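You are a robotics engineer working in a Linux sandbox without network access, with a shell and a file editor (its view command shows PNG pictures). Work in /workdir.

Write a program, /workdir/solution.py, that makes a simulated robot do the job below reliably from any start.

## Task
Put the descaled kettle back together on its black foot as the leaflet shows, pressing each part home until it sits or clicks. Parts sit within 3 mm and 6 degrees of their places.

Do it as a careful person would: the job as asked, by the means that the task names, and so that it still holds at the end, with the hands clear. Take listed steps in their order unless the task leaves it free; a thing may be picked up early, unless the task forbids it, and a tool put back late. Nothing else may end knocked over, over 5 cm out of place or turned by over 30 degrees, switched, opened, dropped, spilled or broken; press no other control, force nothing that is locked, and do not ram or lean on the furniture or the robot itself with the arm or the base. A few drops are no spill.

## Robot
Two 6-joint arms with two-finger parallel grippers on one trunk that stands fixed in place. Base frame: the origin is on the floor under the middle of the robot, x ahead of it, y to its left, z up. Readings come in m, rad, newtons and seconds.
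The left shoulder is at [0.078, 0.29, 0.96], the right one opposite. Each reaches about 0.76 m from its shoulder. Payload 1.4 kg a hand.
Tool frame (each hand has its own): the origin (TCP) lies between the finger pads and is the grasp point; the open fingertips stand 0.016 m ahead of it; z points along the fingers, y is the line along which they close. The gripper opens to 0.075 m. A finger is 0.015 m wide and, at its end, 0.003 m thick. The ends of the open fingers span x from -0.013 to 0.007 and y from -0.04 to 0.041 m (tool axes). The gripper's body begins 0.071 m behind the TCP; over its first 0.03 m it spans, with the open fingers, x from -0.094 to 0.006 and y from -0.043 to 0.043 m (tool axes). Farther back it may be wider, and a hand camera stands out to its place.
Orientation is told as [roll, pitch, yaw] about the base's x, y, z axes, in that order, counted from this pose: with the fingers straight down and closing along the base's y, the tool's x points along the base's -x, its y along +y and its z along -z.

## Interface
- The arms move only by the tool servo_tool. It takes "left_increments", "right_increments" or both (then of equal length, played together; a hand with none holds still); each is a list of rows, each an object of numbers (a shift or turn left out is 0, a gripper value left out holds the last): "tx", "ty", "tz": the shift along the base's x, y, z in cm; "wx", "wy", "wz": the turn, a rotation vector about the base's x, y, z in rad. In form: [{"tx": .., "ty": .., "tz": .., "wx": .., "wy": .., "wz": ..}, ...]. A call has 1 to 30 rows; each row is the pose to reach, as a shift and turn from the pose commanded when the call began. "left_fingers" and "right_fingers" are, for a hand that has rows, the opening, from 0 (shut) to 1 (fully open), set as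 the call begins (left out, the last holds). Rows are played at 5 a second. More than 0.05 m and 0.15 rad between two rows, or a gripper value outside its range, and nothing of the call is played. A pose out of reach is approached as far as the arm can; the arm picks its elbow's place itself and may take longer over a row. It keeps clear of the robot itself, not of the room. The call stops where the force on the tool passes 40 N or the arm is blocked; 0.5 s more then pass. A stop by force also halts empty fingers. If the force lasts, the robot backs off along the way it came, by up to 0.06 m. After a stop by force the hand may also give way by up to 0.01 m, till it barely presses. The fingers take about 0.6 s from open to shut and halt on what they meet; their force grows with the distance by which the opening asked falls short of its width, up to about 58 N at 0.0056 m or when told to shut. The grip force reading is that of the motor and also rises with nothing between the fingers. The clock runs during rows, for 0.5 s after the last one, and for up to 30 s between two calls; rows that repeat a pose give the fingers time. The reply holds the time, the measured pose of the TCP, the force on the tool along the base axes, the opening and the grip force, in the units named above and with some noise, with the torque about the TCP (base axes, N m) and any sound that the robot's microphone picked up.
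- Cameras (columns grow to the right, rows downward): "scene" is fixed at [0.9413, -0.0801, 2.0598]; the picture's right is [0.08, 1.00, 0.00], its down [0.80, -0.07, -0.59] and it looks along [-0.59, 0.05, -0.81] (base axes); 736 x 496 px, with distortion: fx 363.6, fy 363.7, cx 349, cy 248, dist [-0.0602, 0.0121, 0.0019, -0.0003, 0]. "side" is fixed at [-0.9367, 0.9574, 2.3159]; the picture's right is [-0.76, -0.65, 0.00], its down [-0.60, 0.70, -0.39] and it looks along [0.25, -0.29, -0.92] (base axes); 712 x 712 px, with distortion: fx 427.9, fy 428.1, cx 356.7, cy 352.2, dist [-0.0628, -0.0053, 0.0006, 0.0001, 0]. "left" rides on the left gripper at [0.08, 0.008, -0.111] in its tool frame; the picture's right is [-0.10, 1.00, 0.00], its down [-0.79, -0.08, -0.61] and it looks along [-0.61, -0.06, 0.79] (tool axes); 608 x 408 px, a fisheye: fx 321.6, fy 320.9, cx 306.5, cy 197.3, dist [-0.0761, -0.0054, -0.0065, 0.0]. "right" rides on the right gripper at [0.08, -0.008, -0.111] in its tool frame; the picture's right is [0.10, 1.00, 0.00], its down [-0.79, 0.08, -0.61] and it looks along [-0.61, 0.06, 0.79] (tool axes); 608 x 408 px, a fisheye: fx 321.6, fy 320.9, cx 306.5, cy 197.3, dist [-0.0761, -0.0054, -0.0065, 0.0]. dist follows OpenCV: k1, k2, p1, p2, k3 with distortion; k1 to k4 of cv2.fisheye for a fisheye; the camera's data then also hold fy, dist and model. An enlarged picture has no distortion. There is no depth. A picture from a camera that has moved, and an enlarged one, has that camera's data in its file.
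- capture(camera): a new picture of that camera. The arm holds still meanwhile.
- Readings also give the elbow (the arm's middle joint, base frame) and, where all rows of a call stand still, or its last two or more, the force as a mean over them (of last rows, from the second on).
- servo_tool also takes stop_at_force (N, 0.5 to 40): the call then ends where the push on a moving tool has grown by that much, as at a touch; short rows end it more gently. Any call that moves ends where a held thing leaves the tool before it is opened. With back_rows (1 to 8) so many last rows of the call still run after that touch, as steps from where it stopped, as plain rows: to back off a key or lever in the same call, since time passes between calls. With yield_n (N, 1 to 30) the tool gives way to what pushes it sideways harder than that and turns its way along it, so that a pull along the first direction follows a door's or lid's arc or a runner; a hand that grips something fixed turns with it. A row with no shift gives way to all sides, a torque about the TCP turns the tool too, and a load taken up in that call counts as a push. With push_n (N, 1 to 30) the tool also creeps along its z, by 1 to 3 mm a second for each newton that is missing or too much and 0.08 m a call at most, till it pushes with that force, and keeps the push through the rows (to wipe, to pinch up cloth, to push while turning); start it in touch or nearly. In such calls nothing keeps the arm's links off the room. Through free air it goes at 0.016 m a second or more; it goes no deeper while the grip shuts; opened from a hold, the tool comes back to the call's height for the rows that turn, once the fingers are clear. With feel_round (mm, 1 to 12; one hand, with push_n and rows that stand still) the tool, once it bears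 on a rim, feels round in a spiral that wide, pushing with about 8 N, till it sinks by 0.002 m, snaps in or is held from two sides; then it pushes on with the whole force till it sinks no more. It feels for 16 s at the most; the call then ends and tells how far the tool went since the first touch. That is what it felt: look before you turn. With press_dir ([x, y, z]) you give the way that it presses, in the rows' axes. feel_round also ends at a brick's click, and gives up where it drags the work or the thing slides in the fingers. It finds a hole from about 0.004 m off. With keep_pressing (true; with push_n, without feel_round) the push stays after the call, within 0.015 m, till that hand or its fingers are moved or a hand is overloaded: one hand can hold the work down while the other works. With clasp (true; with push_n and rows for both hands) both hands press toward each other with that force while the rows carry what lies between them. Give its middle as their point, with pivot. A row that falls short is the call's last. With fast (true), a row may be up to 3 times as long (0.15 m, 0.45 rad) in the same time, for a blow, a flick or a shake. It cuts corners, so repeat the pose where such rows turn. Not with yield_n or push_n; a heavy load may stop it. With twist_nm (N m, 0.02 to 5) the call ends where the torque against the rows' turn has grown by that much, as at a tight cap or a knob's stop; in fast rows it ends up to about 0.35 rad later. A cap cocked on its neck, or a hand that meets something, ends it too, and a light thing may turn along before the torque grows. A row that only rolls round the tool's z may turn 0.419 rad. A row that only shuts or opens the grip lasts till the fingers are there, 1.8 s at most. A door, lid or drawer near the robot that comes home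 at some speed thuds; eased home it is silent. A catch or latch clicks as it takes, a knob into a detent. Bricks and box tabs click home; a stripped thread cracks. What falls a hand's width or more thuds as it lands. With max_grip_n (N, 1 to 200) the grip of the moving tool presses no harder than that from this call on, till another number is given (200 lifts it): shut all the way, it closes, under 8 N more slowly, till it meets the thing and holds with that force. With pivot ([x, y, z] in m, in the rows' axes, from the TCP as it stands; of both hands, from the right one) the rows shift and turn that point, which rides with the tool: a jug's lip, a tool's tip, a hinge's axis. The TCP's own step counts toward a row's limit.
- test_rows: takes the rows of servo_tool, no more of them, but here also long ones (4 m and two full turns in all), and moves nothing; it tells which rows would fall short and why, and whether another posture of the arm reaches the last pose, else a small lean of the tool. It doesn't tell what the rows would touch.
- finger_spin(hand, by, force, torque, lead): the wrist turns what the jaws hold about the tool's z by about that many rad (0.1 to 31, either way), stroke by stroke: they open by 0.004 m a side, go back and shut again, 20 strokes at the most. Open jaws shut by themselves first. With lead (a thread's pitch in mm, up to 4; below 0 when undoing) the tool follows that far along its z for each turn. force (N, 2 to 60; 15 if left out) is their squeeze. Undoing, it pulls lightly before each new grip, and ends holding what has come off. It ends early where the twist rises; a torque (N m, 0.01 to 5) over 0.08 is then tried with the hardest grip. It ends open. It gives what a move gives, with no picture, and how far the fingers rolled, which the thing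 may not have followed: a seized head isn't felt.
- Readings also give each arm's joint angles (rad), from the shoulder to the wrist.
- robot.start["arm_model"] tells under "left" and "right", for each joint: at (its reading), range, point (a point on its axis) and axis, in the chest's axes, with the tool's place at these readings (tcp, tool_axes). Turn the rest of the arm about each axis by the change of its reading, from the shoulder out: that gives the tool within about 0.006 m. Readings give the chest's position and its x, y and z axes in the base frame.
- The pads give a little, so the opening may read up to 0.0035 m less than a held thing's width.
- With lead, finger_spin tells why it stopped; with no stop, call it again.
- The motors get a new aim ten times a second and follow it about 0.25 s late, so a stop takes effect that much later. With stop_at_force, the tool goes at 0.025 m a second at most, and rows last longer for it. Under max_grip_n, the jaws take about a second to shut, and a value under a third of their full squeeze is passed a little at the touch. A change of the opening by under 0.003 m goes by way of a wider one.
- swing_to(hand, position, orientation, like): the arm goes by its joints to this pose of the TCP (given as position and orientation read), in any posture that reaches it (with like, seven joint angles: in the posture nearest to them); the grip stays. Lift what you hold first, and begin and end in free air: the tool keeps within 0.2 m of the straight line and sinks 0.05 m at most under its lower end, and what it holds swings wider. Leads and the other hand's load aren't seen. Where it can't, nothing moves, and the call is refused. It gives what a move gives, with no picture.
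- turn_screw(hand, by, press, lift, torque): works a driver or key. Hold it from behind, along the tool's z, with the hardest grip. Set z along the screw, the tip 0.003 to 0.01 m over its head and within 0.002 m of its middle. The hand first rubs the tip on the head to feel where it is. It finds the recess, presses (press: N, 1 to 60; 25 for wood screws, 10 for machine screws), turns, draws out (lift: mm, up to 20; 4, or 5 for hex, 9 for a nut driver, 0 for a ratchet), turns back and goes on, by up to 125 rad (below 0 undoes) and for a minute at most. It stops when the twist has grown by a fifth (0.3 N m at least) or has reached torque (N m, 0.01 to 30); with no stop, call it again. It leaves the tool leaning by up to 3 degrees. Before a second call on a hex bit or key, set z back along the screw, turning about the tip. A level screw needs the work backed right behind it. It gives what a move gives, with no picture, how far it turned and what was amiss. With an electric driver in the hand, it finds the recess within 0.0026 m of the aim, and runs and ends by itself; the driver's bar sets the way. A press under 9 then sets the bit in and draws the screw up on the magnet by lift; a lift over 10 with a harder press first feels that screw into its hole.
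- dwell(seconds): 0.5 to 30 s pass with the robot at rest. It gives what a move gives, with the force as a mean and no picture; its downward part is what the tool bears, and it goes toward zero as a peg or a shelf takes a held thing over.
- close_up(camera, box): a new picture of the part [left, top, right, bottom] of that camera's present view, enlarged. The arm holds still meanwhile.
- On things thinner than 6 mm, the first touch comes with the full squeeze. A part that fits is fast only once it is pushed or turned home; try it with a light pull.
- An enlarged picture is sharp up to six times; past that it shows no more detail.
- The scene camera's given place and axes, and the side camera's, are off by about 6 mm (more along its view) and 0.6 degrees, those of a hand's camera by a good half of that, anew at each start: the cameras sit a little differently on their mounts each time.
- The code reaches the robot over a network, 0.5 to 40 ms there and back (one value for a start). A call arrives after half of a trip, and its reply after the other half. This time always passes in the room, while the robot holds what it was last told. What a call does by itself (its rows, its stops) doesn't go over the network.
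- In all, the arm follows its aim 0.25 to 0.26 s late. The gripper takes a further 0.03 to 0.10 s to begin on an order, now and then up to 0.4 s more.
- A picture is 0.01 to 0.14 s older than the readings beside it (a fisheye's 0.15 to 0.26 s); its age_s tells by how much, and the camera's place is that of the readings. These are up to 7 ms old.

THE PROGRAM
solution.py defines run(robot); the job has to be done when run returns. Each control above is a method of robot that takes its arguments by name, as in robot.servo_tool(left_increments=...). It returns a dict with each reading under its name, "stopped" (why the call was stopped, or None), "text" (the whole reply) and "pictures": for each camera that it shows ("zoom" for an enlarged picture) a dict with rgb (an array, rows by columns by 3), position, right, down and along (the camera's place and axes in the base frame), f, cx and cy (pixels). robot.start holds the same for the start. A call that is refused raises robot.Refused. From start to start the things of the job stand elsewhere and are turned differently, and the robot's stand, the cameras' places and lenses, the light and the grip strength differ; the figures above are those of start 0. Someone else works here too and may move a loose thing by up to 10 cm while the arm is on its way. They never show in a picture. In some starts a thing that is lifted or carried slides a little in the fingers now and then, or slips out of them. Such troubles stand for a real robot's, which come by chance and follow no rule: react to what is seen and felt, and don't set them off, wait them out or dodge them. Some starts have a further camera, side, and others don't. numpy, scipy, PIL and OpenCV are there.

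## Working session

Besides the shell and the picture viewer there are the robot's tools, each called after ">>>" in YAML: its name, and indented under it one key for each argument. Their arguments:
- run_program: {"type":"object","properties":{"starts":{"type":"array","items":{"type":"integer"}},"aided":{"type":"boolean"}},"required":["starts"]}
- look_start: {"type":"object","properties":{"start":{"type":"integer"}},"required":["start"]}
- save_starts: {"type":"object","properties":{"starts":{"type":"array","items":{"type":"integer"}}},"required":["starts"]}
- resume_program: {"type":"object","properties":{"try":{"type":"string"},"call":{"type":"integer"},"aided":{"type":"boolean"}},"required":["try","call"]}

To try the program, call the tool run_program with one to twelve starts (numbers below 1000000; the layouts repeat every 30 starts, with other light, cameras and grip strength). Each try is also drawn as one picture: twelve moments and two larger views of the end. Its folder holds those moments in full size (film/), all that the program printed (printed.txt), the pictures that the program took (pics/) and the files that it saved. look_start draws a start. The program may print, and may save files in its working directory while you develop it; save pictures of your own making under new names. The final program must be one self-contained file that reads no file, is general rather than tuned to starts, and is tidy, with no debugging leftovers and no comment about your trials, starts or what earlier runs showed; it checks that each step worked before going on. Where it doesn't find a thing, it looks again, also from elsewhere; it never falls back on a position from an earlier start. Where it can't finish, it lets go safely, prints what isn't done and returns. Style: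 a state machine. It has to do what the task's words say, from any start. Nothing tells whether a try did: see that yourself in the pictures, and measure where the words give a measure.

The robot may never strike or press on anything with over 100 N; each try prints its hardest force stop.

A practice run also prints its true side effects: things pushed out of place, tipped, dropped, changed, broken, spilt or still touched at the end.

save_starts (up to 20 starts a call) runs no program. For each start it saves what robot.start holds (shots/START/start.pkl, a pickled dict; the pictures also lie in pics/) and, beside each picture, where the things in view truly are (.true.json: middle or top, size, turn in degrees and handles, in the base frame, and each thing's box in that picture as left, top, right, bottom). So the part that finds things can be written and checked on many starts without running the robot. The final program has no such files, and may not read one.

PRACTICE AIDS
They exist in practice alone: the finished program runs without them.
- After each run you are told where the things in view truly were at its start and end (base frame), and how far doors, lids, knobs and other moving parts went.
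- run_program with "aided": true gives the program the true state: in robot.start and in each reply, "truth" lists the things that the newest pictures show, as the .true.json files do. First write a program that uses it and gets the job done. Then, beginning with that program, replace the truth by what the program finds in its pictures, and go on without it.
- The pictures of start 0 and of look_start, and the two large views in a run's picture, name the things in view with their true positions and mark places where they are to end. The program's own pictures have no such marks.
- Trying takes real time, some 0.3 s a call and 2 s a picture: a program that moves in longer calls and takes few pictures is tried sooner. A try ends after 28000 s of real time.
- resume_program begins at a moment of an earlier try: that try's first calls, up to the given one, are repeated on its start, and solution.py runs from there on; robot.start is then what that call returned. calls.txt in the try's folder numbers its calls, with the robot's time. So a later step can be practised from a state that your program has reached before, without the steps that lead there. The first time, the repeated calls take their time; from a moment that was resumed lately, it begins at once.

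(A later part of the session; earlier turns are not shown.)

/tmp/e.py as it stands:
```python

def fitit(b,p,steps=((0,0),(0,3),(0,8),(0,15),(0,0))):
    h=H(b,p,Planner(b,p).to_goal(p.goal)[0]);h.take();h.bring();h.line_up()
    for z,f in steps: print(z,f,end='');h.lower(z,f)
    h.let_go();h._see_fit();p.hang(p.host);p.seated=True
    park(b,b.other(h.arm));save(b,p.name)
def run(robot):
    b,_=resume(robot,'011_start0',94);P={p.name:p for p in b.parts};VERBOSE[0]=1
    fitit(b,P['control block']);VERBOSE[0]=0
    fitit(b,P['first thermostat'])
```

```bash
cd /workdir && ls && wc -l src/*.py && cat mk.sh
```

```text
__pycache__
camtruth.pkl
camtruth.py
dev.py
dims.json
fiterr.py
lib.py
mk.sh
old_dev.py
pics
pmodels.py
runs
sfm.py
shots
solution.py
src
start0
tools.py
v.py
views.pkl
   183 src/a_base.py
    54 src/b_camera.py
   225 src/c_shape.py
    43 src/d_paint.py
   281 src/e_fit.py
   252 src/f_parts.py
   208 src/g_arm.py
   241 src/h_bench.py
   225 src/i_survey.py
    91 src/j_room.py
   171 src/k_plan.py
    59 src/l_eyes.py
   142 src/m_skills.py
    70 src/y_dev.py
  2245 total
cd /workdir; cat src/[a-w]_*.py src/y_dev.py ${1:-/tmp/e.py} > solution.py; python3 -m py_compile solution.py
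```

```bash
cd /workdir && cat src/a_base.py src/b_camera.py src/c_shape.py
```

```text
import itertools
import math
from collections import Counter, namedtuple
from enum import Enum, auto

import cv2
import numpy as np
from scipy import linalg, ndimage
from scipy.spatial import ConvexHull, cKDTree
from scipy.spatial.transform import Rotation

MM = 1e-3
DEG = math.pi / 180
EX, EY, EZ = np.eye(3)
FINGERS_DOWN = np.diag([-1.0, 1.0, -1.0])
TABLE_TOP = 0.74
WIDEST = 0.075


class Setback(Exception):
    """A step did not go as meant: the job has to look again and plan anew."""


# ---------------------------------------------------------------- geometry

def unit(v):
    v = np.asarray(v, float)
    return v / (np.linalg.norm(v, axis=-1, keepdims=True) + 1e-15)


def norm(v):
    return float(np.linalg.norm(v))


def rot(vector):
    """Rotation matrix of a rotation vector."""
    return cv2.Rodrigues(np.asarray(vector, float).reshape(3, 1))[0]


def rotvec(matrix):
    return Rotation.from_matrix(matrix[..., :3, :3]).as_rotvec()


def pose(rotation=None, place=(0, 0, 0)):
    T = np.eye(4)
    if rotation is not None:
        T[:3, :3] = rotation
    T[:3, 3] = place
    return T


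def inv(T):
    return pose(T[:3, :3].T, -T[:3, :3].T @ T[:3, 3])


def carry(T, points):
    return np.asarray(points, float) @ T[:3, :3].T + T[:3, 3]


def carry_each(poses, points):
    """The same points carried by each of many poses."""
    return points @ np.swapaxes(poses[..., :3, :3], -1, -2) + poses[..., None, :3, 3]


def shifted(T, shift):
    T = T.copy()
    T[..., :3, 3] += shift
    return T


def upright(x=0.0, y=0.0, z=0.0, yaw=0.0):
    return pose(rot(EZ * yaw), (x, y, z))


def heading(T):
    return math.atan2(T[1, 0], T[0, 0])


def turned(T, vector, about=None):
    """T turned by a rotation vector of the base frame about a point (its own origin by default)."""
    about = T[:3, 3] if about is None else np.asarray(about)
    R = rot(vector)
    return pose(R @ T[:3, :3], about + R @ (T[:3, 3] - about))


def gap(A, B):
    """Shift and turn, in the base frame, that lead from pose A to pose B."""
    return B[:3, 3] - A[:3, 3], rotvec(B[:3, :3] @ A[:3, :3].T)


def blend(A, B, share):
    shift, turn = gap(A, B)
    return pose(rot(turn * share) @ A[:3, :3], A[:3, 3] + shift * share)


def swing(a, b):
    """The shortest rotation vector that takes direction a to direction b."""
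    a, b = unit(a), unit(b)
    axis = np.cross(a, b)
    if norm(axis) < 1e-9 and a @ b < 0:
        return math.pi * unit(np.cross(a, EX if abs(a[0]) < 0.9 else EY))
    return unit(axis) * math.atan2(norm(axis), a @ b)


def wrap(angle):
    return (angle + math.pi) % (2 * math.pi) - math.pi


def skew(v):
    v = np.asarray(v, float)
    S = np.zeros(v.shape[:-1] + (3, 3))
    S[..., 2, 1], S[..., 0, 2], S[..., 1, 0] = v[..., 0], v[..., 1], v[..., 2]
    return S - np.swapaxes(S, -1, -2)


# -------------------------------------------------------------- kinematics

class Chain:
    """One arm: a yaw joint, three parallel pitch joints and a two-joint wrist."""

    MOVING = [0, 1, 3, 4, 5, 6]
    MASSES = (0, 1.3, 1.0, 0.45, 0.4, 0.65)
    SQUARE = np.array([0, 0, 1, 1, 1, 0]) * math.pi / 2

    def __init__(self, model, chest):
        self.limits = np.array(model["range"], float)[self.MOVING]
        self.points = np.array(model["point"], float)[self.MOVING] + chest
        self.axes = unit(np.array(model["axis"], float)[self.MOVING])
        self.zero = np.array(model["at"], float)[self.MOVING]
        self.tool = pose(rot(rotvec(np.array(model["tool_axes"], float).T)), np.array(model["tcp"]) + chest)
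        self.tool, self.points, axes = self.forward(self.SQUARE)
        self.tool[:3, :3] = FINGERS_DOWN
        self.axes, self.zero = np.round(axes), self.SQUARE
        self.signs = self.axes.sum(1)
        self.wrist = np.array([self.points[5, 0], self.points[5, 1], self.points[4, 2]])

    def forward(self, q):
        """Pose of the tool, and a point on and the direction of each joint's axis (q of any leading shape)."""
        angles = (q - self.zero)[..., None, None]
        K = skew(self.axes)
        steps = np.tile(np.eye(4), angles.shape)
        steps[..., :3, :3] += np.sin(angles) * K + (1 - np.cos(angles)) * (K @ K)
        steps[..., :3, 3] = self.points - (steps[..., :3, :3] @ self.points[..., None])[..., 0]
        for joint in range(1, 6):
            steps[..., joint, :, :] = steps[..., joint - 1, :, :] @ steps[..., joint, :, :]
        points = (steps[..., :3, :3] @ self.points[..., None])[..., 0] + steps[..., :3, 3]
        return steps[..., 5, :, :] @ self.tool, points, (steps[..., :3, :3] @ self.axes[..., None])[..., 0]

    def jacobian(self, q, point=None):
        """How the tool's point (the TCP by default) shifts and the tool turns with each joint."""
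        T, points, axes = self.forward(q)
        return np.vstack([np.cross(axes, (T[:3, 3] if point is None else point) - points).T, axes.T])

    def sag_torques(self, q):
        """About what the arm's own weight puts on each joint, in N m."""
        T, points, axes = self.forward(q)
        centres = np.array([points[0], (points[1] + points[2]) / 2, (points[2] + points[3]) / 2,
                            (points[3] + points[4]) / 2, points[5], carry(T, (-0.04, 0, -0.09))])
        moments = np.cross(centres - points[:, None], -9.81 * np.outer(self.MASSES, EZ))
        return np.triu((moments * axes[:, None]).sum(2)).sum(1)

    def solve(self, T, offsets=0.0):
        """Joint angles for tool poses (any leading shape), and how far they stay from the limits."""
        R = T[..., :3, :3]
        wrist = T[..., :3, 3] + R @ carry(inv(self.tool), self.wrist) - self.points[0]
        yaw = np.arctan2(wrist[..., 1], wrist[..., 0])
        c, s = np.cos(yaw)[..., None], np.sin(yaw)[..., None]
        out, side, up = c * R[..., 0, :] + s * R[..., 1, :], c * R[..., 1, :] - s * R[..., 0, :], R[..., 2, :]
        lean = np.arcsin(np.clip(side[..., 2], -1, 1))
        pitch = np.arctan2(-out[..., 2], -up[..., 2])
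        roll = np.arctan2(-side[..., 0], side[..., 1])
        drop = self.points[3, 2] - self.wrist[2]
        shoulder, upper, fore = np.diff(self.points[:4], axis=0)[:, [0, 2]]
        r = np.hypot(wrist[..., 0], wrist[..., 1]) + drop * np.sin(pitch) - shoulder[0]
        h = wrist[..., 2] + drop * np.cos(pitch) - shoulder[1]
        a, b = norm(upper), norm(fore)
        cosine = (r * r + h * h - a * a - b * b) / (2 * a * b)
        bend = np.arccos(np.clip(cosine, -1, 1))
        first = np.arctan2(r, h) - np.arctan2(b * np.sin(bend), a + b * np.cos(bend))
        second = bend - math.atan2(*fore)
        q = self.zero + self.signs * np.stack([yaw, first, second, pitch - first - second, lean, roll], -1) - offsets
        margin = np.minimum(q - self.limits[:, 0], self.limits[:, 1] - q).min(-1)
        return q, np.minimum(margin, 0.7 * (bend - 0.35) - np.maximum(cosine - 1, 0))


# ----------------------------------------------------------------- cameras

class Lens:
    """Maps between a camera's own frame (right, down, along) and its pixels."""

    def __init__(self, data):
        self.focal = np.array([data["f"], data.get("fy", data["f"])], float)
        self.centre = np.array([data["cx"], data["cy"]], float)
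        self.model = data.get("model")
        self.dist = np.array(data.get("dist", np.zeros(5)), float)
        self.size = np.array(data["rgb"].shape[1::-1])

    def _fisheye(self, angle):
        k, t = self.dist, angle * angle
        return 1 + t * (k[0] + t * (k[1] + t * (k[2] + t * k[3])))

    def _radial(self, p):
        k1, k2, p1, p2, k3 = self.dist
        x, y = p[..., 0], p[..., 1]
        r = np.minimum(x * x + y * y, 2.5)
        return np.stack([x * k + 2 * p1 * x * y + p2 * (r + 2 * x * x),
                         y * k + 2 * p2 * x * y + p1 * (r + 2 * y * y)], -1)

    def pixels(self, points):
        if self.model == "fisheye":
            r = np.hypot(points[..., 0], points[..., 1]) + 1e-12
            angle = np.arctan2(r, points[..., 2])
            flat = points[..., :2] * (angle * self._fisheye(np.minimum(angle, 1.3)) / r)[..., None]
        else:
            flat = points[..., :2] / np.maximum(points[..., 2:], 1e-4)
            if self.model:
                flat = self._radial(flat)
        return flat * self.focal + self.centre

    def rays(self, pixels):
        seen = (np.asarray(pixels, float) - self.centre) / self.focal
        if self.model == "fisheye":
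            r = np.linalg.norm(seen, axis=-1, keepdims=True) + 1e-12
            angle = r
            for _ in range(12):
                angle = r / self._fisheye(np.minimum(angle, 1.3))
            return np.concatenate([seen / r * np.sin(angle), np.cos(angle)], -1)
        flat = seen
        for _ in range(12 if self.model else 0):
            flat = flat + seen - self._radial(flat)
        return unit(np.concatenate([flat, np.ones_like(flat[..., :1])], -1))


def given_pose(data):
    """The camera's pose as the robot reports it."""
    return pose(rot(rotvec(np.array([data["right"], data["down"], data["along"]], float).T)), data["position"])


# ------------------------------------------------------------------ shapes

def spread(length, step):
    """Evenly spaced shares of a length, none at its ends."""
    count = max(1, round(length / step + 0.013))
    return (np.arange(count) + 0.5) / count


def spokes(angles):
    return np.stack([np.cos(angles), np.sin(angles), np.zeros_like(angles)], -1)


class Shape:
    """A rigid body put together, in millimetres, from turned and convex pieces.

    It knows its edges (for matching with pictures), points on its skin (for colour and
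    clearance) and which lines of sight it blocks. An edge sample is a point on a core line,
    a rounding radius about that line, and the wedge of directions that the skin faces there.
    """

    OUTLINE, CREASE, MARK = range(3)

    def __init__(self, step):
        self.step = step
        self.solids, self._edges, self._skin = [], [], []

    def _edge(self, points, tangent, one, other, length, paint, kind=CREASE, radius=0.0):
        facing = unit(np.asarray(one) + other)
        columns = [points * MM, tangent, facing, (facing * one).sum(-1, keepdims=True), np.reshape(radius, (-1, 1)) * MM,
                   [length * MM / len(points), kind, PAINT_NAMES.index(paint), len(self.solids)]]
        self._edges.append(np.hstack([np.broadcast_to(c, (len(points), np.shape(c)[-1])) for c in columns]))

    def _line(self, a, b, one, other, paint, kind=CREASE, radius=0.0):
        length = norm(b - a)
        self._edge(a + np.outer(spread(length, self.step), b - a), unit(b - a), one, other, length, paint, kind, radius)

    def _cover(self, points, normals, paint):
        tags = np.broadcast_to([PAINT_NAMES.index(paint), len(self.solids)], (len(points), 2))
        self._skin.append(np.hstack([points * MM, np.broadcast_to(normals, points.shape), tags]))

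    def _round(self, radius, step):
        return spokes(spread(2 * math.pi * radius, min(step, radius / 3)) * 2 * math.pi)

    def lathe(self, paint, profile, at=(0, 0), smooth=False):
        """A turned piece; its (radius, height) profile runs with the material on its left."""
        profile, centre = np.array(profile, float), np.array([*at, 0.0])
        run = np.diff(profile, axis=0)
        normals = unit(run[:, ::-1] * [1, -1])
        closed = np.allclose(profile[0], profile[-1])
        for i in range(0 if closed else 1, len(run)):
            r, z = profile[i]
            out = self._round(r, self.step)
            one, other = (out * n[0] + EZ * n[1] for n in (normals[i - 1], normals[i]))
            self._edge(centre + out * r + EZ * z, np.cross(EZ, out), one, other, 2 * math.pi * r, paint,
                       self.OUTLINE if smooth else self.CREASE)
        for start, along, normal in zip(profile, run, normals):
            if normal[0] > 0.9 and not smooth:
                r, z = (start + np.outer(spread(norm(along), self.step), along)).T
                for one, other in ((EX, EY), (EY, -EX), (-EX, -EY), (-EY, EX)):
                    self._edge(centre + np.outer(z, EZ), EZ, one, other, norm(along), paint, self.OUTLINE, r)
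            for r, z in start + np.outer(spread(norm(along), 1.5 * self.step), along):
                out = self._round(r, self.step * min(6, max(1.5, 2.2 * self.step / norm(along))))
                self._cover(centre + out * r + EZ * z, out * normal[0] + EZ * normal[1], paint)
        low, high = profile[:, 1].min(), profile[:, 1].max()
        self.solids.append((self._meets_lathe, (centre * MM, profile * MM), (centre + EZ * (low + high) / 2) * MM,
                            math.hypot(profile[:, 0].max(), (high - low) / 2) * MM))
        return self

    def rod(self, paint, radius, low, high, at=(0, 0), bevels=(0, 0)):
        below = [(radius - bevels[0], low)] * (bevels[0] > 0) + [(radius, low + bevels[0])]
        above = [(radius, high - bevels[1])] + [(radius - bevels[1], high)] * (bevels[1] > 0)
        return self.lathe(paint, [(0, low)] + below + above + [(0, high)], at)

    def hull(self, paint, corners, rounding=0.0):
        """The convex hull of some corners, grown by a rounding radius."""
        corners = np.array(corners, float)
        planes = ConvexHull(corners).equations
        planes = planes[np.unique(np.round(planes[:, :3], 2) + 0.0, axis=0, return_index=True)[1]]
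        touching = np.abs(corners @ planes[:, :3].T + planes[:, 3]) < 0.02
        normals = list(planes[:, :3])
        for i, j in itertools.combinations(range(len(planes)), 2):
            ends = corners[touching[:, i] & touching[:, j]]
            if len(ends) == 2:
                one, other = planes[i, :3], planes[j, :3]
                self._line(*ends, one, other, paint, self.OUTLINE if rounding or one @ other > 0.9 else self.CREASE, rounding)
                ridge = ends[0] + np.outer(spread(norm(ends[1] - ends[0]), 1.5 * self.step), ends[1] - ends[0])
                self._cover(ridge + unit(one + other) * rounding, unit(one + other), paint)
                normals += [unit(one + other)] * (rounding > 0)
        for plane, touch in zip(planes, touching.T):
            face = corners[touch]
            u = unit(face[1] - face[0])
            axes = np.array([u, np.cross(plane[:3], u)])
            flat = (face - face[0]) @ axes.T
            ticks = [low + spread(size, 1.5 * self.step) * size for low, size in zip(flat.min(0), np.ptp(flat, axis=0))]
            grid = face[0] + np.stack(np.meshgrid(*ticks), -1).reshape(-1, 2) @ axes
            grid = grid[(grid @ planes[:, :3].T + planes[:, 3]).max(1) < 0.02]
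            self._cover(grid + plane[:3] * rounding, plane[:3], paint)
        normals, middle = np.array(normals), corners.mean(0)
        self.solids.append((self._meets_hull, (normals, ((corners @ normals.T).max(0) + rounding) * MM), middle * MM,
                            (np.linalg.norm(corners - middle, axis=1).max() + rounding) * MM))
        return self

    def box(self, paint, x, y, z, rounding=0.0):
        spans = [(min(span) + rounding, max(span) - rounding) for span in (x, y, z)]
        return self.hull(paint, list(itertools.product(*spans)), rounding)

    def mark(self, paint, corners, normal):
        """A convex patch of another colour, or a hole, on a flat face."""
        corners, normal = np.array(corners, float), np.asarray(normal, float)
        if np.cross(corners[1] - corners[0], corners[2] - corners[1]) @ normal < 0:
            corners = corners[::-1]
        skin = np.vstack(self._skin)
        inside = np.abs((skin[:, :3] / MM - corners[0]) @ normal) < 0.8
        for a, b in zip(corners, np.roll(corners, -1, 0)):
            self._line(a, b, normal, normal, paint, self.MARK)
            self._edges[-1][:, -1] = -1
            inside &= (skin[:, :3] / MM - a) @ np.cross(normal, b - a) > 0
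        skin[inside, 6] = PAINT_NAMES.index(paint)
        self._skin = [skin]
        return self

    def bore(self, radius, centre, normal=EZ):
        return self.mark("hole", centre + spokes(np.arange(24) * math.pi / 12) * radius / math.cos(math.pi / 24), normal)

    def patch(self, paint, x, y, z):
        return self.mark(paint, [(x[0], y[0], z), (x[1], y[0], z), (x[1], y[1], z), (x[0], y[1], z)], EZ)

    def keep_edges(self, test):
        """Drop the edges so far for which a test of their place (mm) and direction fails."""
        edges = np.vstack(self._edges)
        self._edges = [edges[test(edges[:, :3] / MM, edges[:, 3:6])]]
        return self

    def finish(self, warp=None):
        edges, skin = np.vstack(self._edges), np.vstack(self._skin)
        if warp:
            edges[:, 3:6] = unit(warp(edges[:, :3] + edges[:, 3:6] * 1e-5) - warp(edges[:, :3]))
            edges[:, :3], skin[:, :3] = warp(edges[:, :3]), warp(skin[:, :3])
        self.core, self.tangent, self.facing = edges[:, :3], edges[:, 3:6], edges[:, 6:9]
        self.wedge, self.rounding, self.length = edges[:, 9:12].T
        self.kind, self.paint, self.owner = edges[:, 12:].T.astype(int)
        self.rank = np.arange(len(edges)) * 0.6180339887 % 1
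        self.skin, self.normal = skin[:, :3], skin[:, 3:6]
        self.skin_paint, self.skin_owner = skin[:, 6:].T.astype(int)
        self.skin_rank = np.arange(len(skin)) * 0.6180339887 % 1
        self.middle = (self.skin.min(0) + self.skin.max(0)) / 2
        self.radius = np.linalg.norm(self.skin - self.middle, axis=1).max()
        return self

    @staticmethod
    def _meets_hull(data, eye, rays, reach):
        normals, offsets = data
        rate = rays @ normals.T
        at = (offsets - normals @ eye) / np.where(np.abs(rate) < 1e-12, 1e-12, rate)
        enter, leave = np.where(rate < 0, at, 0).max(1), np.where(rate < 0, np.inf, at).min(1)
        return (enter < leave) & (enter < reach)

    @staticmethod
    def _meets_lathe(data, eye, rays, reach):
        centre, profile = data
        eye = eye - centre
        (r0, z0), (r1, z1) = profile[:-1].T, profile[1:].T
        flat = np.abs(z1 - z0) < 1e-6
        aa, ab, bb = (rays[:, :2] ** 2).sum(1)[:, None], (rays[:, :2] @ eye[:2])[:, None], eye[:2] @ eye[:2]
        rise, reach = rays[:, 2:] + 1e-12, reach[:, None]
        at = (z0[flat] - eye[2]) / rise
        square = (aa * at + 2 * ab) * at + bb
        hit = ((at > 0) & (at < reach) & ((square - r0[flat] ** 2) * (square - r1[flat] ** 2) < 0)).any(1)
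        r0, z0, r1, z1 = r0[~flat], z0[~flat], r1[~flat], z1[~flat]
        slope = (r1 - r0) / (z1 - z0)
        base, grow = r0 + slope * (eye[2] - z0), slope * rise
        a, b, c = aa - grow ** 2 + 1e-15, ab - base * grow, bb - base ** 2
        square = b * b - a * c
        root = np.sqrt(np.maximum(square, 0))
        for at in ((-b - root) / a, (-b + root) / a):
            z = eye[2] + at * rise
            hit |= ((square > 0) & (at > 0) & (at < reach) & ((z - z0) * (z - z1) < 0)).any(1)
        return hit

    def hides(self, eye, points, owners=None, slack=0.4 * MM):
        """Which points (own frame) the body hides from the eye."""
        rays = points - eye
        reach = np.linalg.norm(rays, axis=1)
        rays = rays / reach[:, None]
        hidden = np.zeros(len(points), bool)
        for index, (meets, data, middle, radius) in enumerate(self.solids):
            ahead = rays @ (middle - eye)
            near = ~hidden & (norm(middle - eye) ** 2 - ahead ** 2 < radius ** 2) & (ahead - radius < reach)
            if owners is not None and meets is self._meets_hull:
                near &= owners != index
            if near.any():
                hidden[near] = meets(data, eye, rays[near], reach[near] - slack)
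        return hidden

    def contour(self, eye, index):
        """Where edge samples lie as seen from the eye, their outward direction, and whether they show."""
        core, tangent, facing, wedge = self.core[index], self.tangent[index], self.facing[index], self.wedge[index]
        sight = eye - core
        sight -= tangent * (sight * tangent).sum(1, keepdims=True)
        distance = np.linalg.norm(sight, axis=1, keepdims=True) + 1e-12
        sight /= distance
        across = np.cross(tangent, sight)
        mark = self.kind[index] == self.MARK
        across[((across * facing).sum(1) < 0) & ~mark] *= -1
        sine = np.minimum(self.rounding[index, None] / distance, 1)
        outward = across * np.sqrt(1 - sine ** 2) + sight * sine
        outline = ((outward * facing).sum(1) >= wedge) & (sine[:, 0] < 1) & ~mark
        frontal = (sight * facing).sum(1) > np.sqrt(np.maximum(1 - wedge ** 2, 0.01))
        return core + outward * self.rounding[index, None], outward, outline, outline | (frontal & (self.kind[index] != self.OUTLINE))

    def edges_from(self, eye, spacing):
        """Edge samples, about a spacing apart, that the eye sees: index, place, outward direction, is outline."""
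        index = np.flatnonzero(self.rank < self.length / spacing)
        points, outward, outline, shows = self.contour(eye, index)
        lifted = points + 0.08 * MM * np.where(outline[:, None], outward, self.facing[index])
        shows[shows] = ~self.hides(eye, lifted[shows], self.owner[index][shows])
        return index[shows], points[shows], outward[shows], outline[shows]

    def skin_from(self, eye, count):
        """Indices of skin points, out of about so many, that face the eye unhidden."""
        index = np.flatnonzero(self.skin_rank < count / len(self.skin))
        index = index[(unit(eye - self.skin[index]) * self.normal[index]).sum(1) > 0.25]
        return index[~self.hides(eye, self.skin[index], self.skin_owner[index])]
```

```bash
cd /workdir && cat src/d_paint.py src/e_fit.py
```

```text
# ----------------------------------------------------------------- colours

# Ranges of log brightness, log(red / green) and log(green / blue), relative to the table top.
PAINTS = {
    "hole": ((-9, 9), (-9, 9), (-9, 9)),
    "any": ((-9, 9), (-9, 9), (-9, 9)),
    "black": ((-9, -0.75), (-0.1, 0.25), (-0.2, 0.35)),
    "slate": ((-1.5, -0.25), (-0.03, 0.1), (-0.15, 0.05)),
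    "grey": ((-1.3, 0.05), (-0.02, 0.13), (-0.12, 0.15)),
    "steel": ((-1.3, 9), (-0.02, 0.22), (-0.12, 0.26)),
    "cream": ((-0.5, 9), (0.04, 0.17), (-0.05, 0.2)),
    "wood": ((-1.5, 0.2), (0.24, 0.42), (0.26, 0.65)),
    "yellow": ((-1.3, 9), (0.12, 0.42), (0.75, 9)),
    "orange": ((-1.2, 9), (0.45, 0.9), (0.55, 9)),
    "copper": ((-9, 9), (0.3, 0.7), (0.2, 1.0)),
    "red": ((-9, 9), (0.7, 9), (-0.15, 0.55)),
    "blue": ((-9, 9), (-9, -0.12), (-9, -0.12)),
}
PAINT_NAMES = list(PAINTS)
PAINT_RANGES = np.array(list(PAINTS.values()), np.float32)


def tones(colours):
    logs = np.log(colours + np.float32(0.04))
    return np.log(colours.mean(-1) + np.float32(0.02)), logs[..., 0] - logs[..., 1], logs[..., 1] - logs[..., 2]


def likeness(colours, paint):
    """From 0 to 1, how well colours (relative to the table top) go with a paint."""
    excess = 0
    for k, (tone, soft) in enumerate(zip(tones(colours), (0.25, 0.08, 0.12))):
        low, high = PAINT_RANGES[paint, k, 0], PAINT_RANGES[paint, k, 1]
        excess = excess + (np.maximum(np.maximum(low - tone, tone - high), 0) / soft) ** 2
    return np.exp(-0.5 * np.minimum(excess, 60))


def bareness(colours):
    """From 0 to 1, how much colours look like the bare table or a bare board."""
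    bright, red, green = tones(colours)
    table = np.exp(-(red / 0.03) ** 2 - (green / 0.05) ** 2 - (bright / 0.55) ** 4)
    return np.maximum(table, np.exp(-((red - 0.3) / 0.09) ** 4 - ((green - 0.38) / 0.2) ** 4 - ((bright + 0.5) / 0.55) ** 4))


# ------------------------------------------------------------ pose fitting

def doubt(mm, degrees):
    """Covariance of a pose from its standard deviations (one number or one for each axis)."""
    return np.diag(np.r_[np.ones(3) * mm * MM, np.ones(3) * degrees * DEG] ** 2)


def into(T, covariance):
    """A pose covariance given in a parent's axes, in the axes of the pose T."""
    R = np.kron(np.eye(2), T[:3, :3])
    return R.T @ covariance @ R


def offset(A, B):
    """Shift and turn from A to B as one vector, in the axes of A."""
    D = inv(A) @ B
    return np.r_[D[:3, 3], cv2.Rodrigues(D[:3, :3])[0].ravel()]


def nudged(T, step):
    return T @ pose(rot(step[3:]), step[:3])


class Frame:
    """An uncertain pose, fixed to a parent frame or to the base."""

    def __init__(self, local, parent=None, covariance=None, shape=None):
        self.local, self.parent, self.covariance, self.shape = local, parent, covariance, shape

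    @property
    def T(self):
        return self.local if self.parent is None else self.parent.T @ self.local

    @property
    def middle(self):
        return carry(self.T, self.shape.middle)

    def line(self):
        return [self] + (self.parent.line() if self.parent else [])

    def hang(self, parent, T=None):
        T = self.T if T is None else T
        self.parent, self.local = parent, T if parent is None else inv(parent.T) @ T


class Picture:
    def __init__(self, data, frame, white):
        self.lens, self.frame, self.white = Lens(data), frame, np.asarray(white, np.float32)
        self.levels = [np.ascontiguousarray(data["rgb"], np.uint8)]
        for _ in range(4):
            self.levels.append(cv2.pyrDown(self.levels[-1]))
        self.axis, *corners = self.lens.rays(self.lens.size * np.array([(0.5, 0.5), (0, 0), (0, 1), (1, 0), (1, 1)]))
        self.spread = math.acos(min(corners @ self.axis))
        self.blinds = []

    @property
    def eye(self):
        return self.frame.T[:3, 3]

    def pixels(self, points):
        return self.lens.pixels(carry(inv(self.frame.T), points))

    def rays(self, pixels):
        return self.lens.rays(pixels) @ self.frame.T[:3, :3].T

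    def holds(self, pixels, border=3):
        inside = ((pixels > border) & (pixels < self.lens.size - 1 - border)).all(-1)
        if self.lens.model == "fisheye":
            inside &= np.linalg.norm(pixels - self.lens.centre, axis=-1) < 0.49 * self.lens.size[0]
        return inside

    def scale(self, point):
        """Pixels to the metre at a point."""
        return self.lens.focal[0] / norm(point - self.eye)

    def faces(self, body):
        """Whether any of a body may lie in the picture."""
        middle = carry(inv(self.frame.T), body.middle)
        return (norm(middle) < body.shape.radius
                or math.acos(unit(middle) @ self.axis) < self.spread + math.asin(body.shape.radius / norm(middle)))

    def sample(self, pixels, level=0):
        image = self.levels[level]
        grid = np.clip(pixels.reshape(len(pixels), -1, 2) / 2 ** level, 0, np.array(image.shape[1::-1]) - 1).astype(np.float32)
        left, top, width, height = cv2.boundingRect(grid.reshape(-1, 2))
        values = cv2.remap(image[top:top + height + 1, left:left + width + 1].astype(np.float32), grid - np.float32([left, top]),
                           None, cv2.INTER_LINEAR, borderMode=cv2.BORDER_REPLICATE)
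        return values.reshape(pixels.shape[:-1] + (3,))

    def open_to(self, points, screens):
        """Which points lie in the picture with none of the screening bodies in front of them."""
        free = self.holds(self.pixels(points))
        for body in self.blinds + screens:
            if not free.any():
                break
            back = inv(body.T)
            eye, own = carry(back, self.eye), carry(back, points[free])
            towards = body.shape.middle - eye
            if norm(towards) ** 2 - np.maximum(unit(own - eye) @ towards, 0).max() ** 2 < body.shape.radius ** 2:
                free[free] = ~body.shape.hides(eye, own, slack=0.8 * MM)
        return free


class Match:
    """The picture's edges that lie near a body's visible edges."""

    CHOICES = 3

    def __init__(self, picture, body, screens, reach, spacing=5):
        self.picture, self.body = picture, body
        shape, T = body.shape, body.T
        self.scale = picture.scale(body.middle)
        self.reach = max(3.0, reach * self.scale)
        level = int(np.clip(math.ceil(math.log2(self.reach / 9)), 0, 4))
        stride = 2 ** level
        spacing = max(spacing * math.sqrt(stride) / self.scale, shape.radius / 40)
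        index, points, outward, outline = shape.edges_from(carry(inv(T), picture.eye), spacing)
        points, outward = carry(T, points), outward @ T[:3, :3].T
        keep = picture.open_to(points, [s for s in screens if s is not body])
        border = keep & (outline | (shape.kind[index] == Shape.MARK))
        if border.any():
            pixels = picture.pixels(points)
            crowded = math.hypot(max(1.2 * self.reach, 4), spacing * self.scale / 2)
            keep &= border | (cKDTree(pixels[border]).query(pixels)[0] > crowded)
        self.index, points, outward, self.outline = index[keep], points[keep], outward[keep], outline[keep]
        self.count = len(self.index)
        if not self.count:
            return
        self.origin = picture.pixels(points)
        along = (picture.pixels(points + shape.tangent[self.index] @ T[:3, :3].T * 1e-5) - self.origin) / 1e-5
        self.share = np.minimum(np.linalg.norm(along, axis=1) * np.maximum(shape.length[self.index], spacing), 12)
        along = unit(along)
        self.normal = along[:, ::-1] * [1, -1]
        self.normal *= np.sign(((picture.pixels(points + outward * 1e-5) - self.origin) * self.normal).sum(1, keepdims=True))
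        half = math.ceil(self.reach / stride) + 3
        steps = np.arange(-half, half + 1) * stride
        grid = (self.origin[:, None, None] + steps[:, None, None] * self.normal[:, None, None]
                + np.array([-1.5, 0, 1.5])[:, None] * stride * along[:, None, None])
        self._choose(picture.sample(grid, level).mean(2), steps, stride)

    def _choose(self, profile, steps, stride):
        shape = self.body.shape
        change = profile[:, 2:] - profile[:, :-2]
        change = np.sqrt((change ** 2).mean(2) + 2 * change.var(2))
        before, peak, after = change[:, 1:-3], change[:, 2:-2], change[:, 3:-1]
        floor = 2.0 + 0.06 * profile[:, 3:-3].mean(2)
        quality = np.where((peak >= before) & (peak > after), peak ** 2 / (peak ** 2 + floor ** 2), 0)
        like = likeness(profile / self.picture.white, shape.paint[self.index, None])
        inner, outer = np.maximum(like[:, :-6], like[:, 1:-5]), like[:, 6:]
        border = (self.outline | (shape.kind[self.index] == Shape.MARK))[:, None]
        quality *= np.where(border, (0.1 + 0.9 * inner) * (1 - 0.4 * outer), 0.1 + 0.5 * np.minimum(inner, np.maximum(outer, like[:, 5:-1])))
        brighter = (profile[:, 5:-1] - profile[:, 1:-5]).sum(2) > 0
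        quality *= np.where((shape.paint[self.index, None] == PAINT_NAMES.index("hole")) & ~brighter, 0.2, 1)
        strength = quality * np.sqrt(peak / (peak + 6 * floor))
        best = np.argsort(-strength, axis=1)[:, :self.CHOICES]
        exact = steps[3:-3] + stride * 0.5 * (before - after) / np.minimum(before - 2 * peak + after, -1e-6)
        self.found, self.quality, self.strength = (np.take_along_axis(a, best, 1) for a in (exact, quality, strength))

    @property
    def grain(self):
        """How closely, in pixels, model and picture can be expected to agree."""
        return math.hypot(0.5, 0.15 * MM * self.scale)

    def misses(self):
        T = self.body.T
        points = carry(T, self.body.shape.contour(carry(inv(T), self.picture.eye), self.index)[0])
        probes = points[:, None] + np.vstack([np.zeros(3), np.eye(3) * 1e-6])
        across = ((self.picture.pixels(probes) - self.origin[:, None]) * self.normal[:, None]).sum(2)
        return points, (across[:, 1:] - across[:, :1]) / 1e-6, across[:, :1] - self.found

    def pulls(self, slack):
        """Points, gradients, residuals and weights, with the choices weighed at a share of the reach."""
        points, gradient, misses = self.misses()
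        width = max(1.3 * self.grain, slack * self.reach)
        belief = self.strength * np.exp(-0.5 * np.minimum((misses / width) ** 2, 60))
        total = belief.sum(1)
        weight = total / (total + 0.25) * self.share / 25 / max(self.grain, 0.3 * width) ** 2
        return points, gradient, (belief * misses).sum(1) / (total + 1e-30), weight

    def support(self):
        """Length of the visible edges, in pixels, and how much of it the picture bears out."""
        if not self.count:
            return 0.0, 0.0
        agree = (self.quality * np.exp(-0.5 * np.minimum((self.misses()[2] / (1.6 * self.grain)) ** 2, 60))).max(1)
        border = self.outline | (self.body.shape.kind[self.index] == Shape.MARK)
        weight = self.share * np.where(border, 1, 0.4)
        return float(weight.sum()), float(weight @ np.minimum(agree / np.where(border, 0.7, 0.45), 1))


def levers(frame, points, gradient):
    """How the residuals change with a small shift and turn of a frame that carries the points."""
    T = frame.T
    return np.hstack([gradient @ T[:3, :3], np.cross(points - T[:3, 3], gradient) @ T[:3, :3]])


def fit(pictures, bodies, screens, free, reaches, priors=None, spacing=5, covariance=None, means=0.0):
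    """Move the free frames until the bodies' edges agree with the pictures.

    The reaches (mm) tell, round by round, how far from each edge to look. Returns the last
    round's matches and the covariance of the free frames.
    """
    priors = priors or [frame.local for frame in free]
    slots = {id(frame): np.arange(6 * i, 6 * i + 6) for i, frame in enumerate(free)}
    certainty = np.linalg.inv(linalg.block_diag(*[frame.covariance for frame in free]) if covariance is None else covariance)
    matches, information = [], certainty
    for reach in reaches:
        matches = [Match(picture, body, screens, reach * MM, spacing) for picture in pictures for body in bodies
                   if picture.faces(body)]
        matches = [match for match in matches if match.count]
        for slack in (0.6, 0.4, 0.25, 0.15):
            information = certainty.copy()
            pull = certainty @ (np.concatenate([offset(prior, frame.local) for prior, frame in zip(priors, free)]) - means)
            for match in matches:
                points, gradient, residual, weight = match.pulls(slack)
                seen, seeing = match.body.line(), match.picture.frame.line()
                movers = [(1 if frame in seen else -1, frame) for frame in free if (frame in seen) != (frame in seeing)]
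                if movers:
                    J = np.hstack([sign * levers(frame, points, gradient) for sign, frame in movers])
                    rows = np.concatenate([slots[id(frame)] for _, frame in movers])
                    information[np.ix_(rows, rows)] += (J.T * weight) @ J
                    pull[rows] += J.T @ (weight * residual)
            step = -np.linalg.solve(information, pull)
            for frame in free:
                frame.local = nudged(frame.local, step[slots[id(frame)]])
    return matches, np.linalg.inv(information)


def score(matches, body=None):
    """The share of a body's visible edges that the pictures bear out."""
    sums = np.sum([(1e-9, 0)] + [m.support() for m in matches if body is None or m.body is body], axis=0)
    return sums[1] / sums[0]


class EdgeMap:
    """How strongly a picture shows edges of each direction, for sliding outlines across it."""

    BINS = 8

    def __init__(self, picture, level):
        self.picture, self.stride = picture, 2 ** level
        image = picture.levels[level].astype(np.float32)
        grey = image.mean(2, keepdims=True)
        image = grey + 1.7 * (image - grey)
        dx, dy = (cv2.Sobel(image, cv2.CV_32F, *order) / 4 for order in ((1, 0), (0, 1)))
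        xx, yy, xy = (dx * dx).mean(2), (dy * dy).mean(2), (dx * dy).mean(2)
        strength = (xx + yy) / (xx + yy + (3 + 0.1 * grey[..., 0]) ** 2)
        angle = np.arctan2(2 * xy, xx - yy)
        self.maps = np.stack([cv2.GaussianBlur(strength * (np.maximum(np.cos(angle - 2 * math.pi * b / self.BINS), 0) ** 2 - 0.15),
                                               (0, 0), 0.7) for b in range(self.BINS)]).astype(np.float32)
        self.maps[:, [0, -1]] = self.maps[:, :, [0, -1]] = 0

    def slide(self, points, tangents, weights, reach):
        """The shift in pixels, within the reach, at which edge points agree best, and how well."""
        pixels = self.picture.pixels(points)
        along = self.picture.pixels(points + tangents * 1e-5) - pixels
        weights = weights * np.linalg.norm(along, axis=1)
        bins = np.round(np.arctan2(along[:, 0], -along[:, 1]) / math.pi * self.BINS).astype(int) % self.BINS
        steps = np.arange(-math.ceil(reach / self.stride), math.ceil(reach / self.stride) + 1)
        _, height, width = self.maps.shape
        columns, rows = (np.clip(np.round(pixels[:, k, None] / self.stride).astype(int) + steps, 0, size - 1)
                         for k, size in enumerate((width, height)))
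        cells = ((bins[:, None] * height + rows) * width)[:, :, None] + columns[:, None]
        total = np.tensordot((weights / (weights.sum() + 1e-15)).astype(np.float32), self.maps.ravel().take(cells), 1)
        row, column = np.unravel_index(total.argmax(), total.shape)
        return np.array([steps[column], steps[row]]) * self.stride, float(total[row, column])


def outline_of(picture, bodies, screens, spacing):
    """Visible edge points of some bodies, about so many pixels apart, with tangents and weights."""
    rows = []
    for body in bodies:
        T, shape = body.T, body.shape
        index, points, _, outline = shape.edges_from(carry(inv(T), picture.eye), spacing / picture.scale(body.middle))
        points = carry(T, points)
        weights = np.where(outline | (shape.kind[index] == Shape.MARK), 1, 0.3)
        row = np.column_stack([points, shape.tangent[index] @ T[:3, :3].T, weights])
        rows.append(row if screens is None else row[picture.open_to(points, [s for s in screens if s is not body])])
    rows = np.vstack(rows)
    return rows[:, :3], rows[:, 3:6], rows[:, 6]
```

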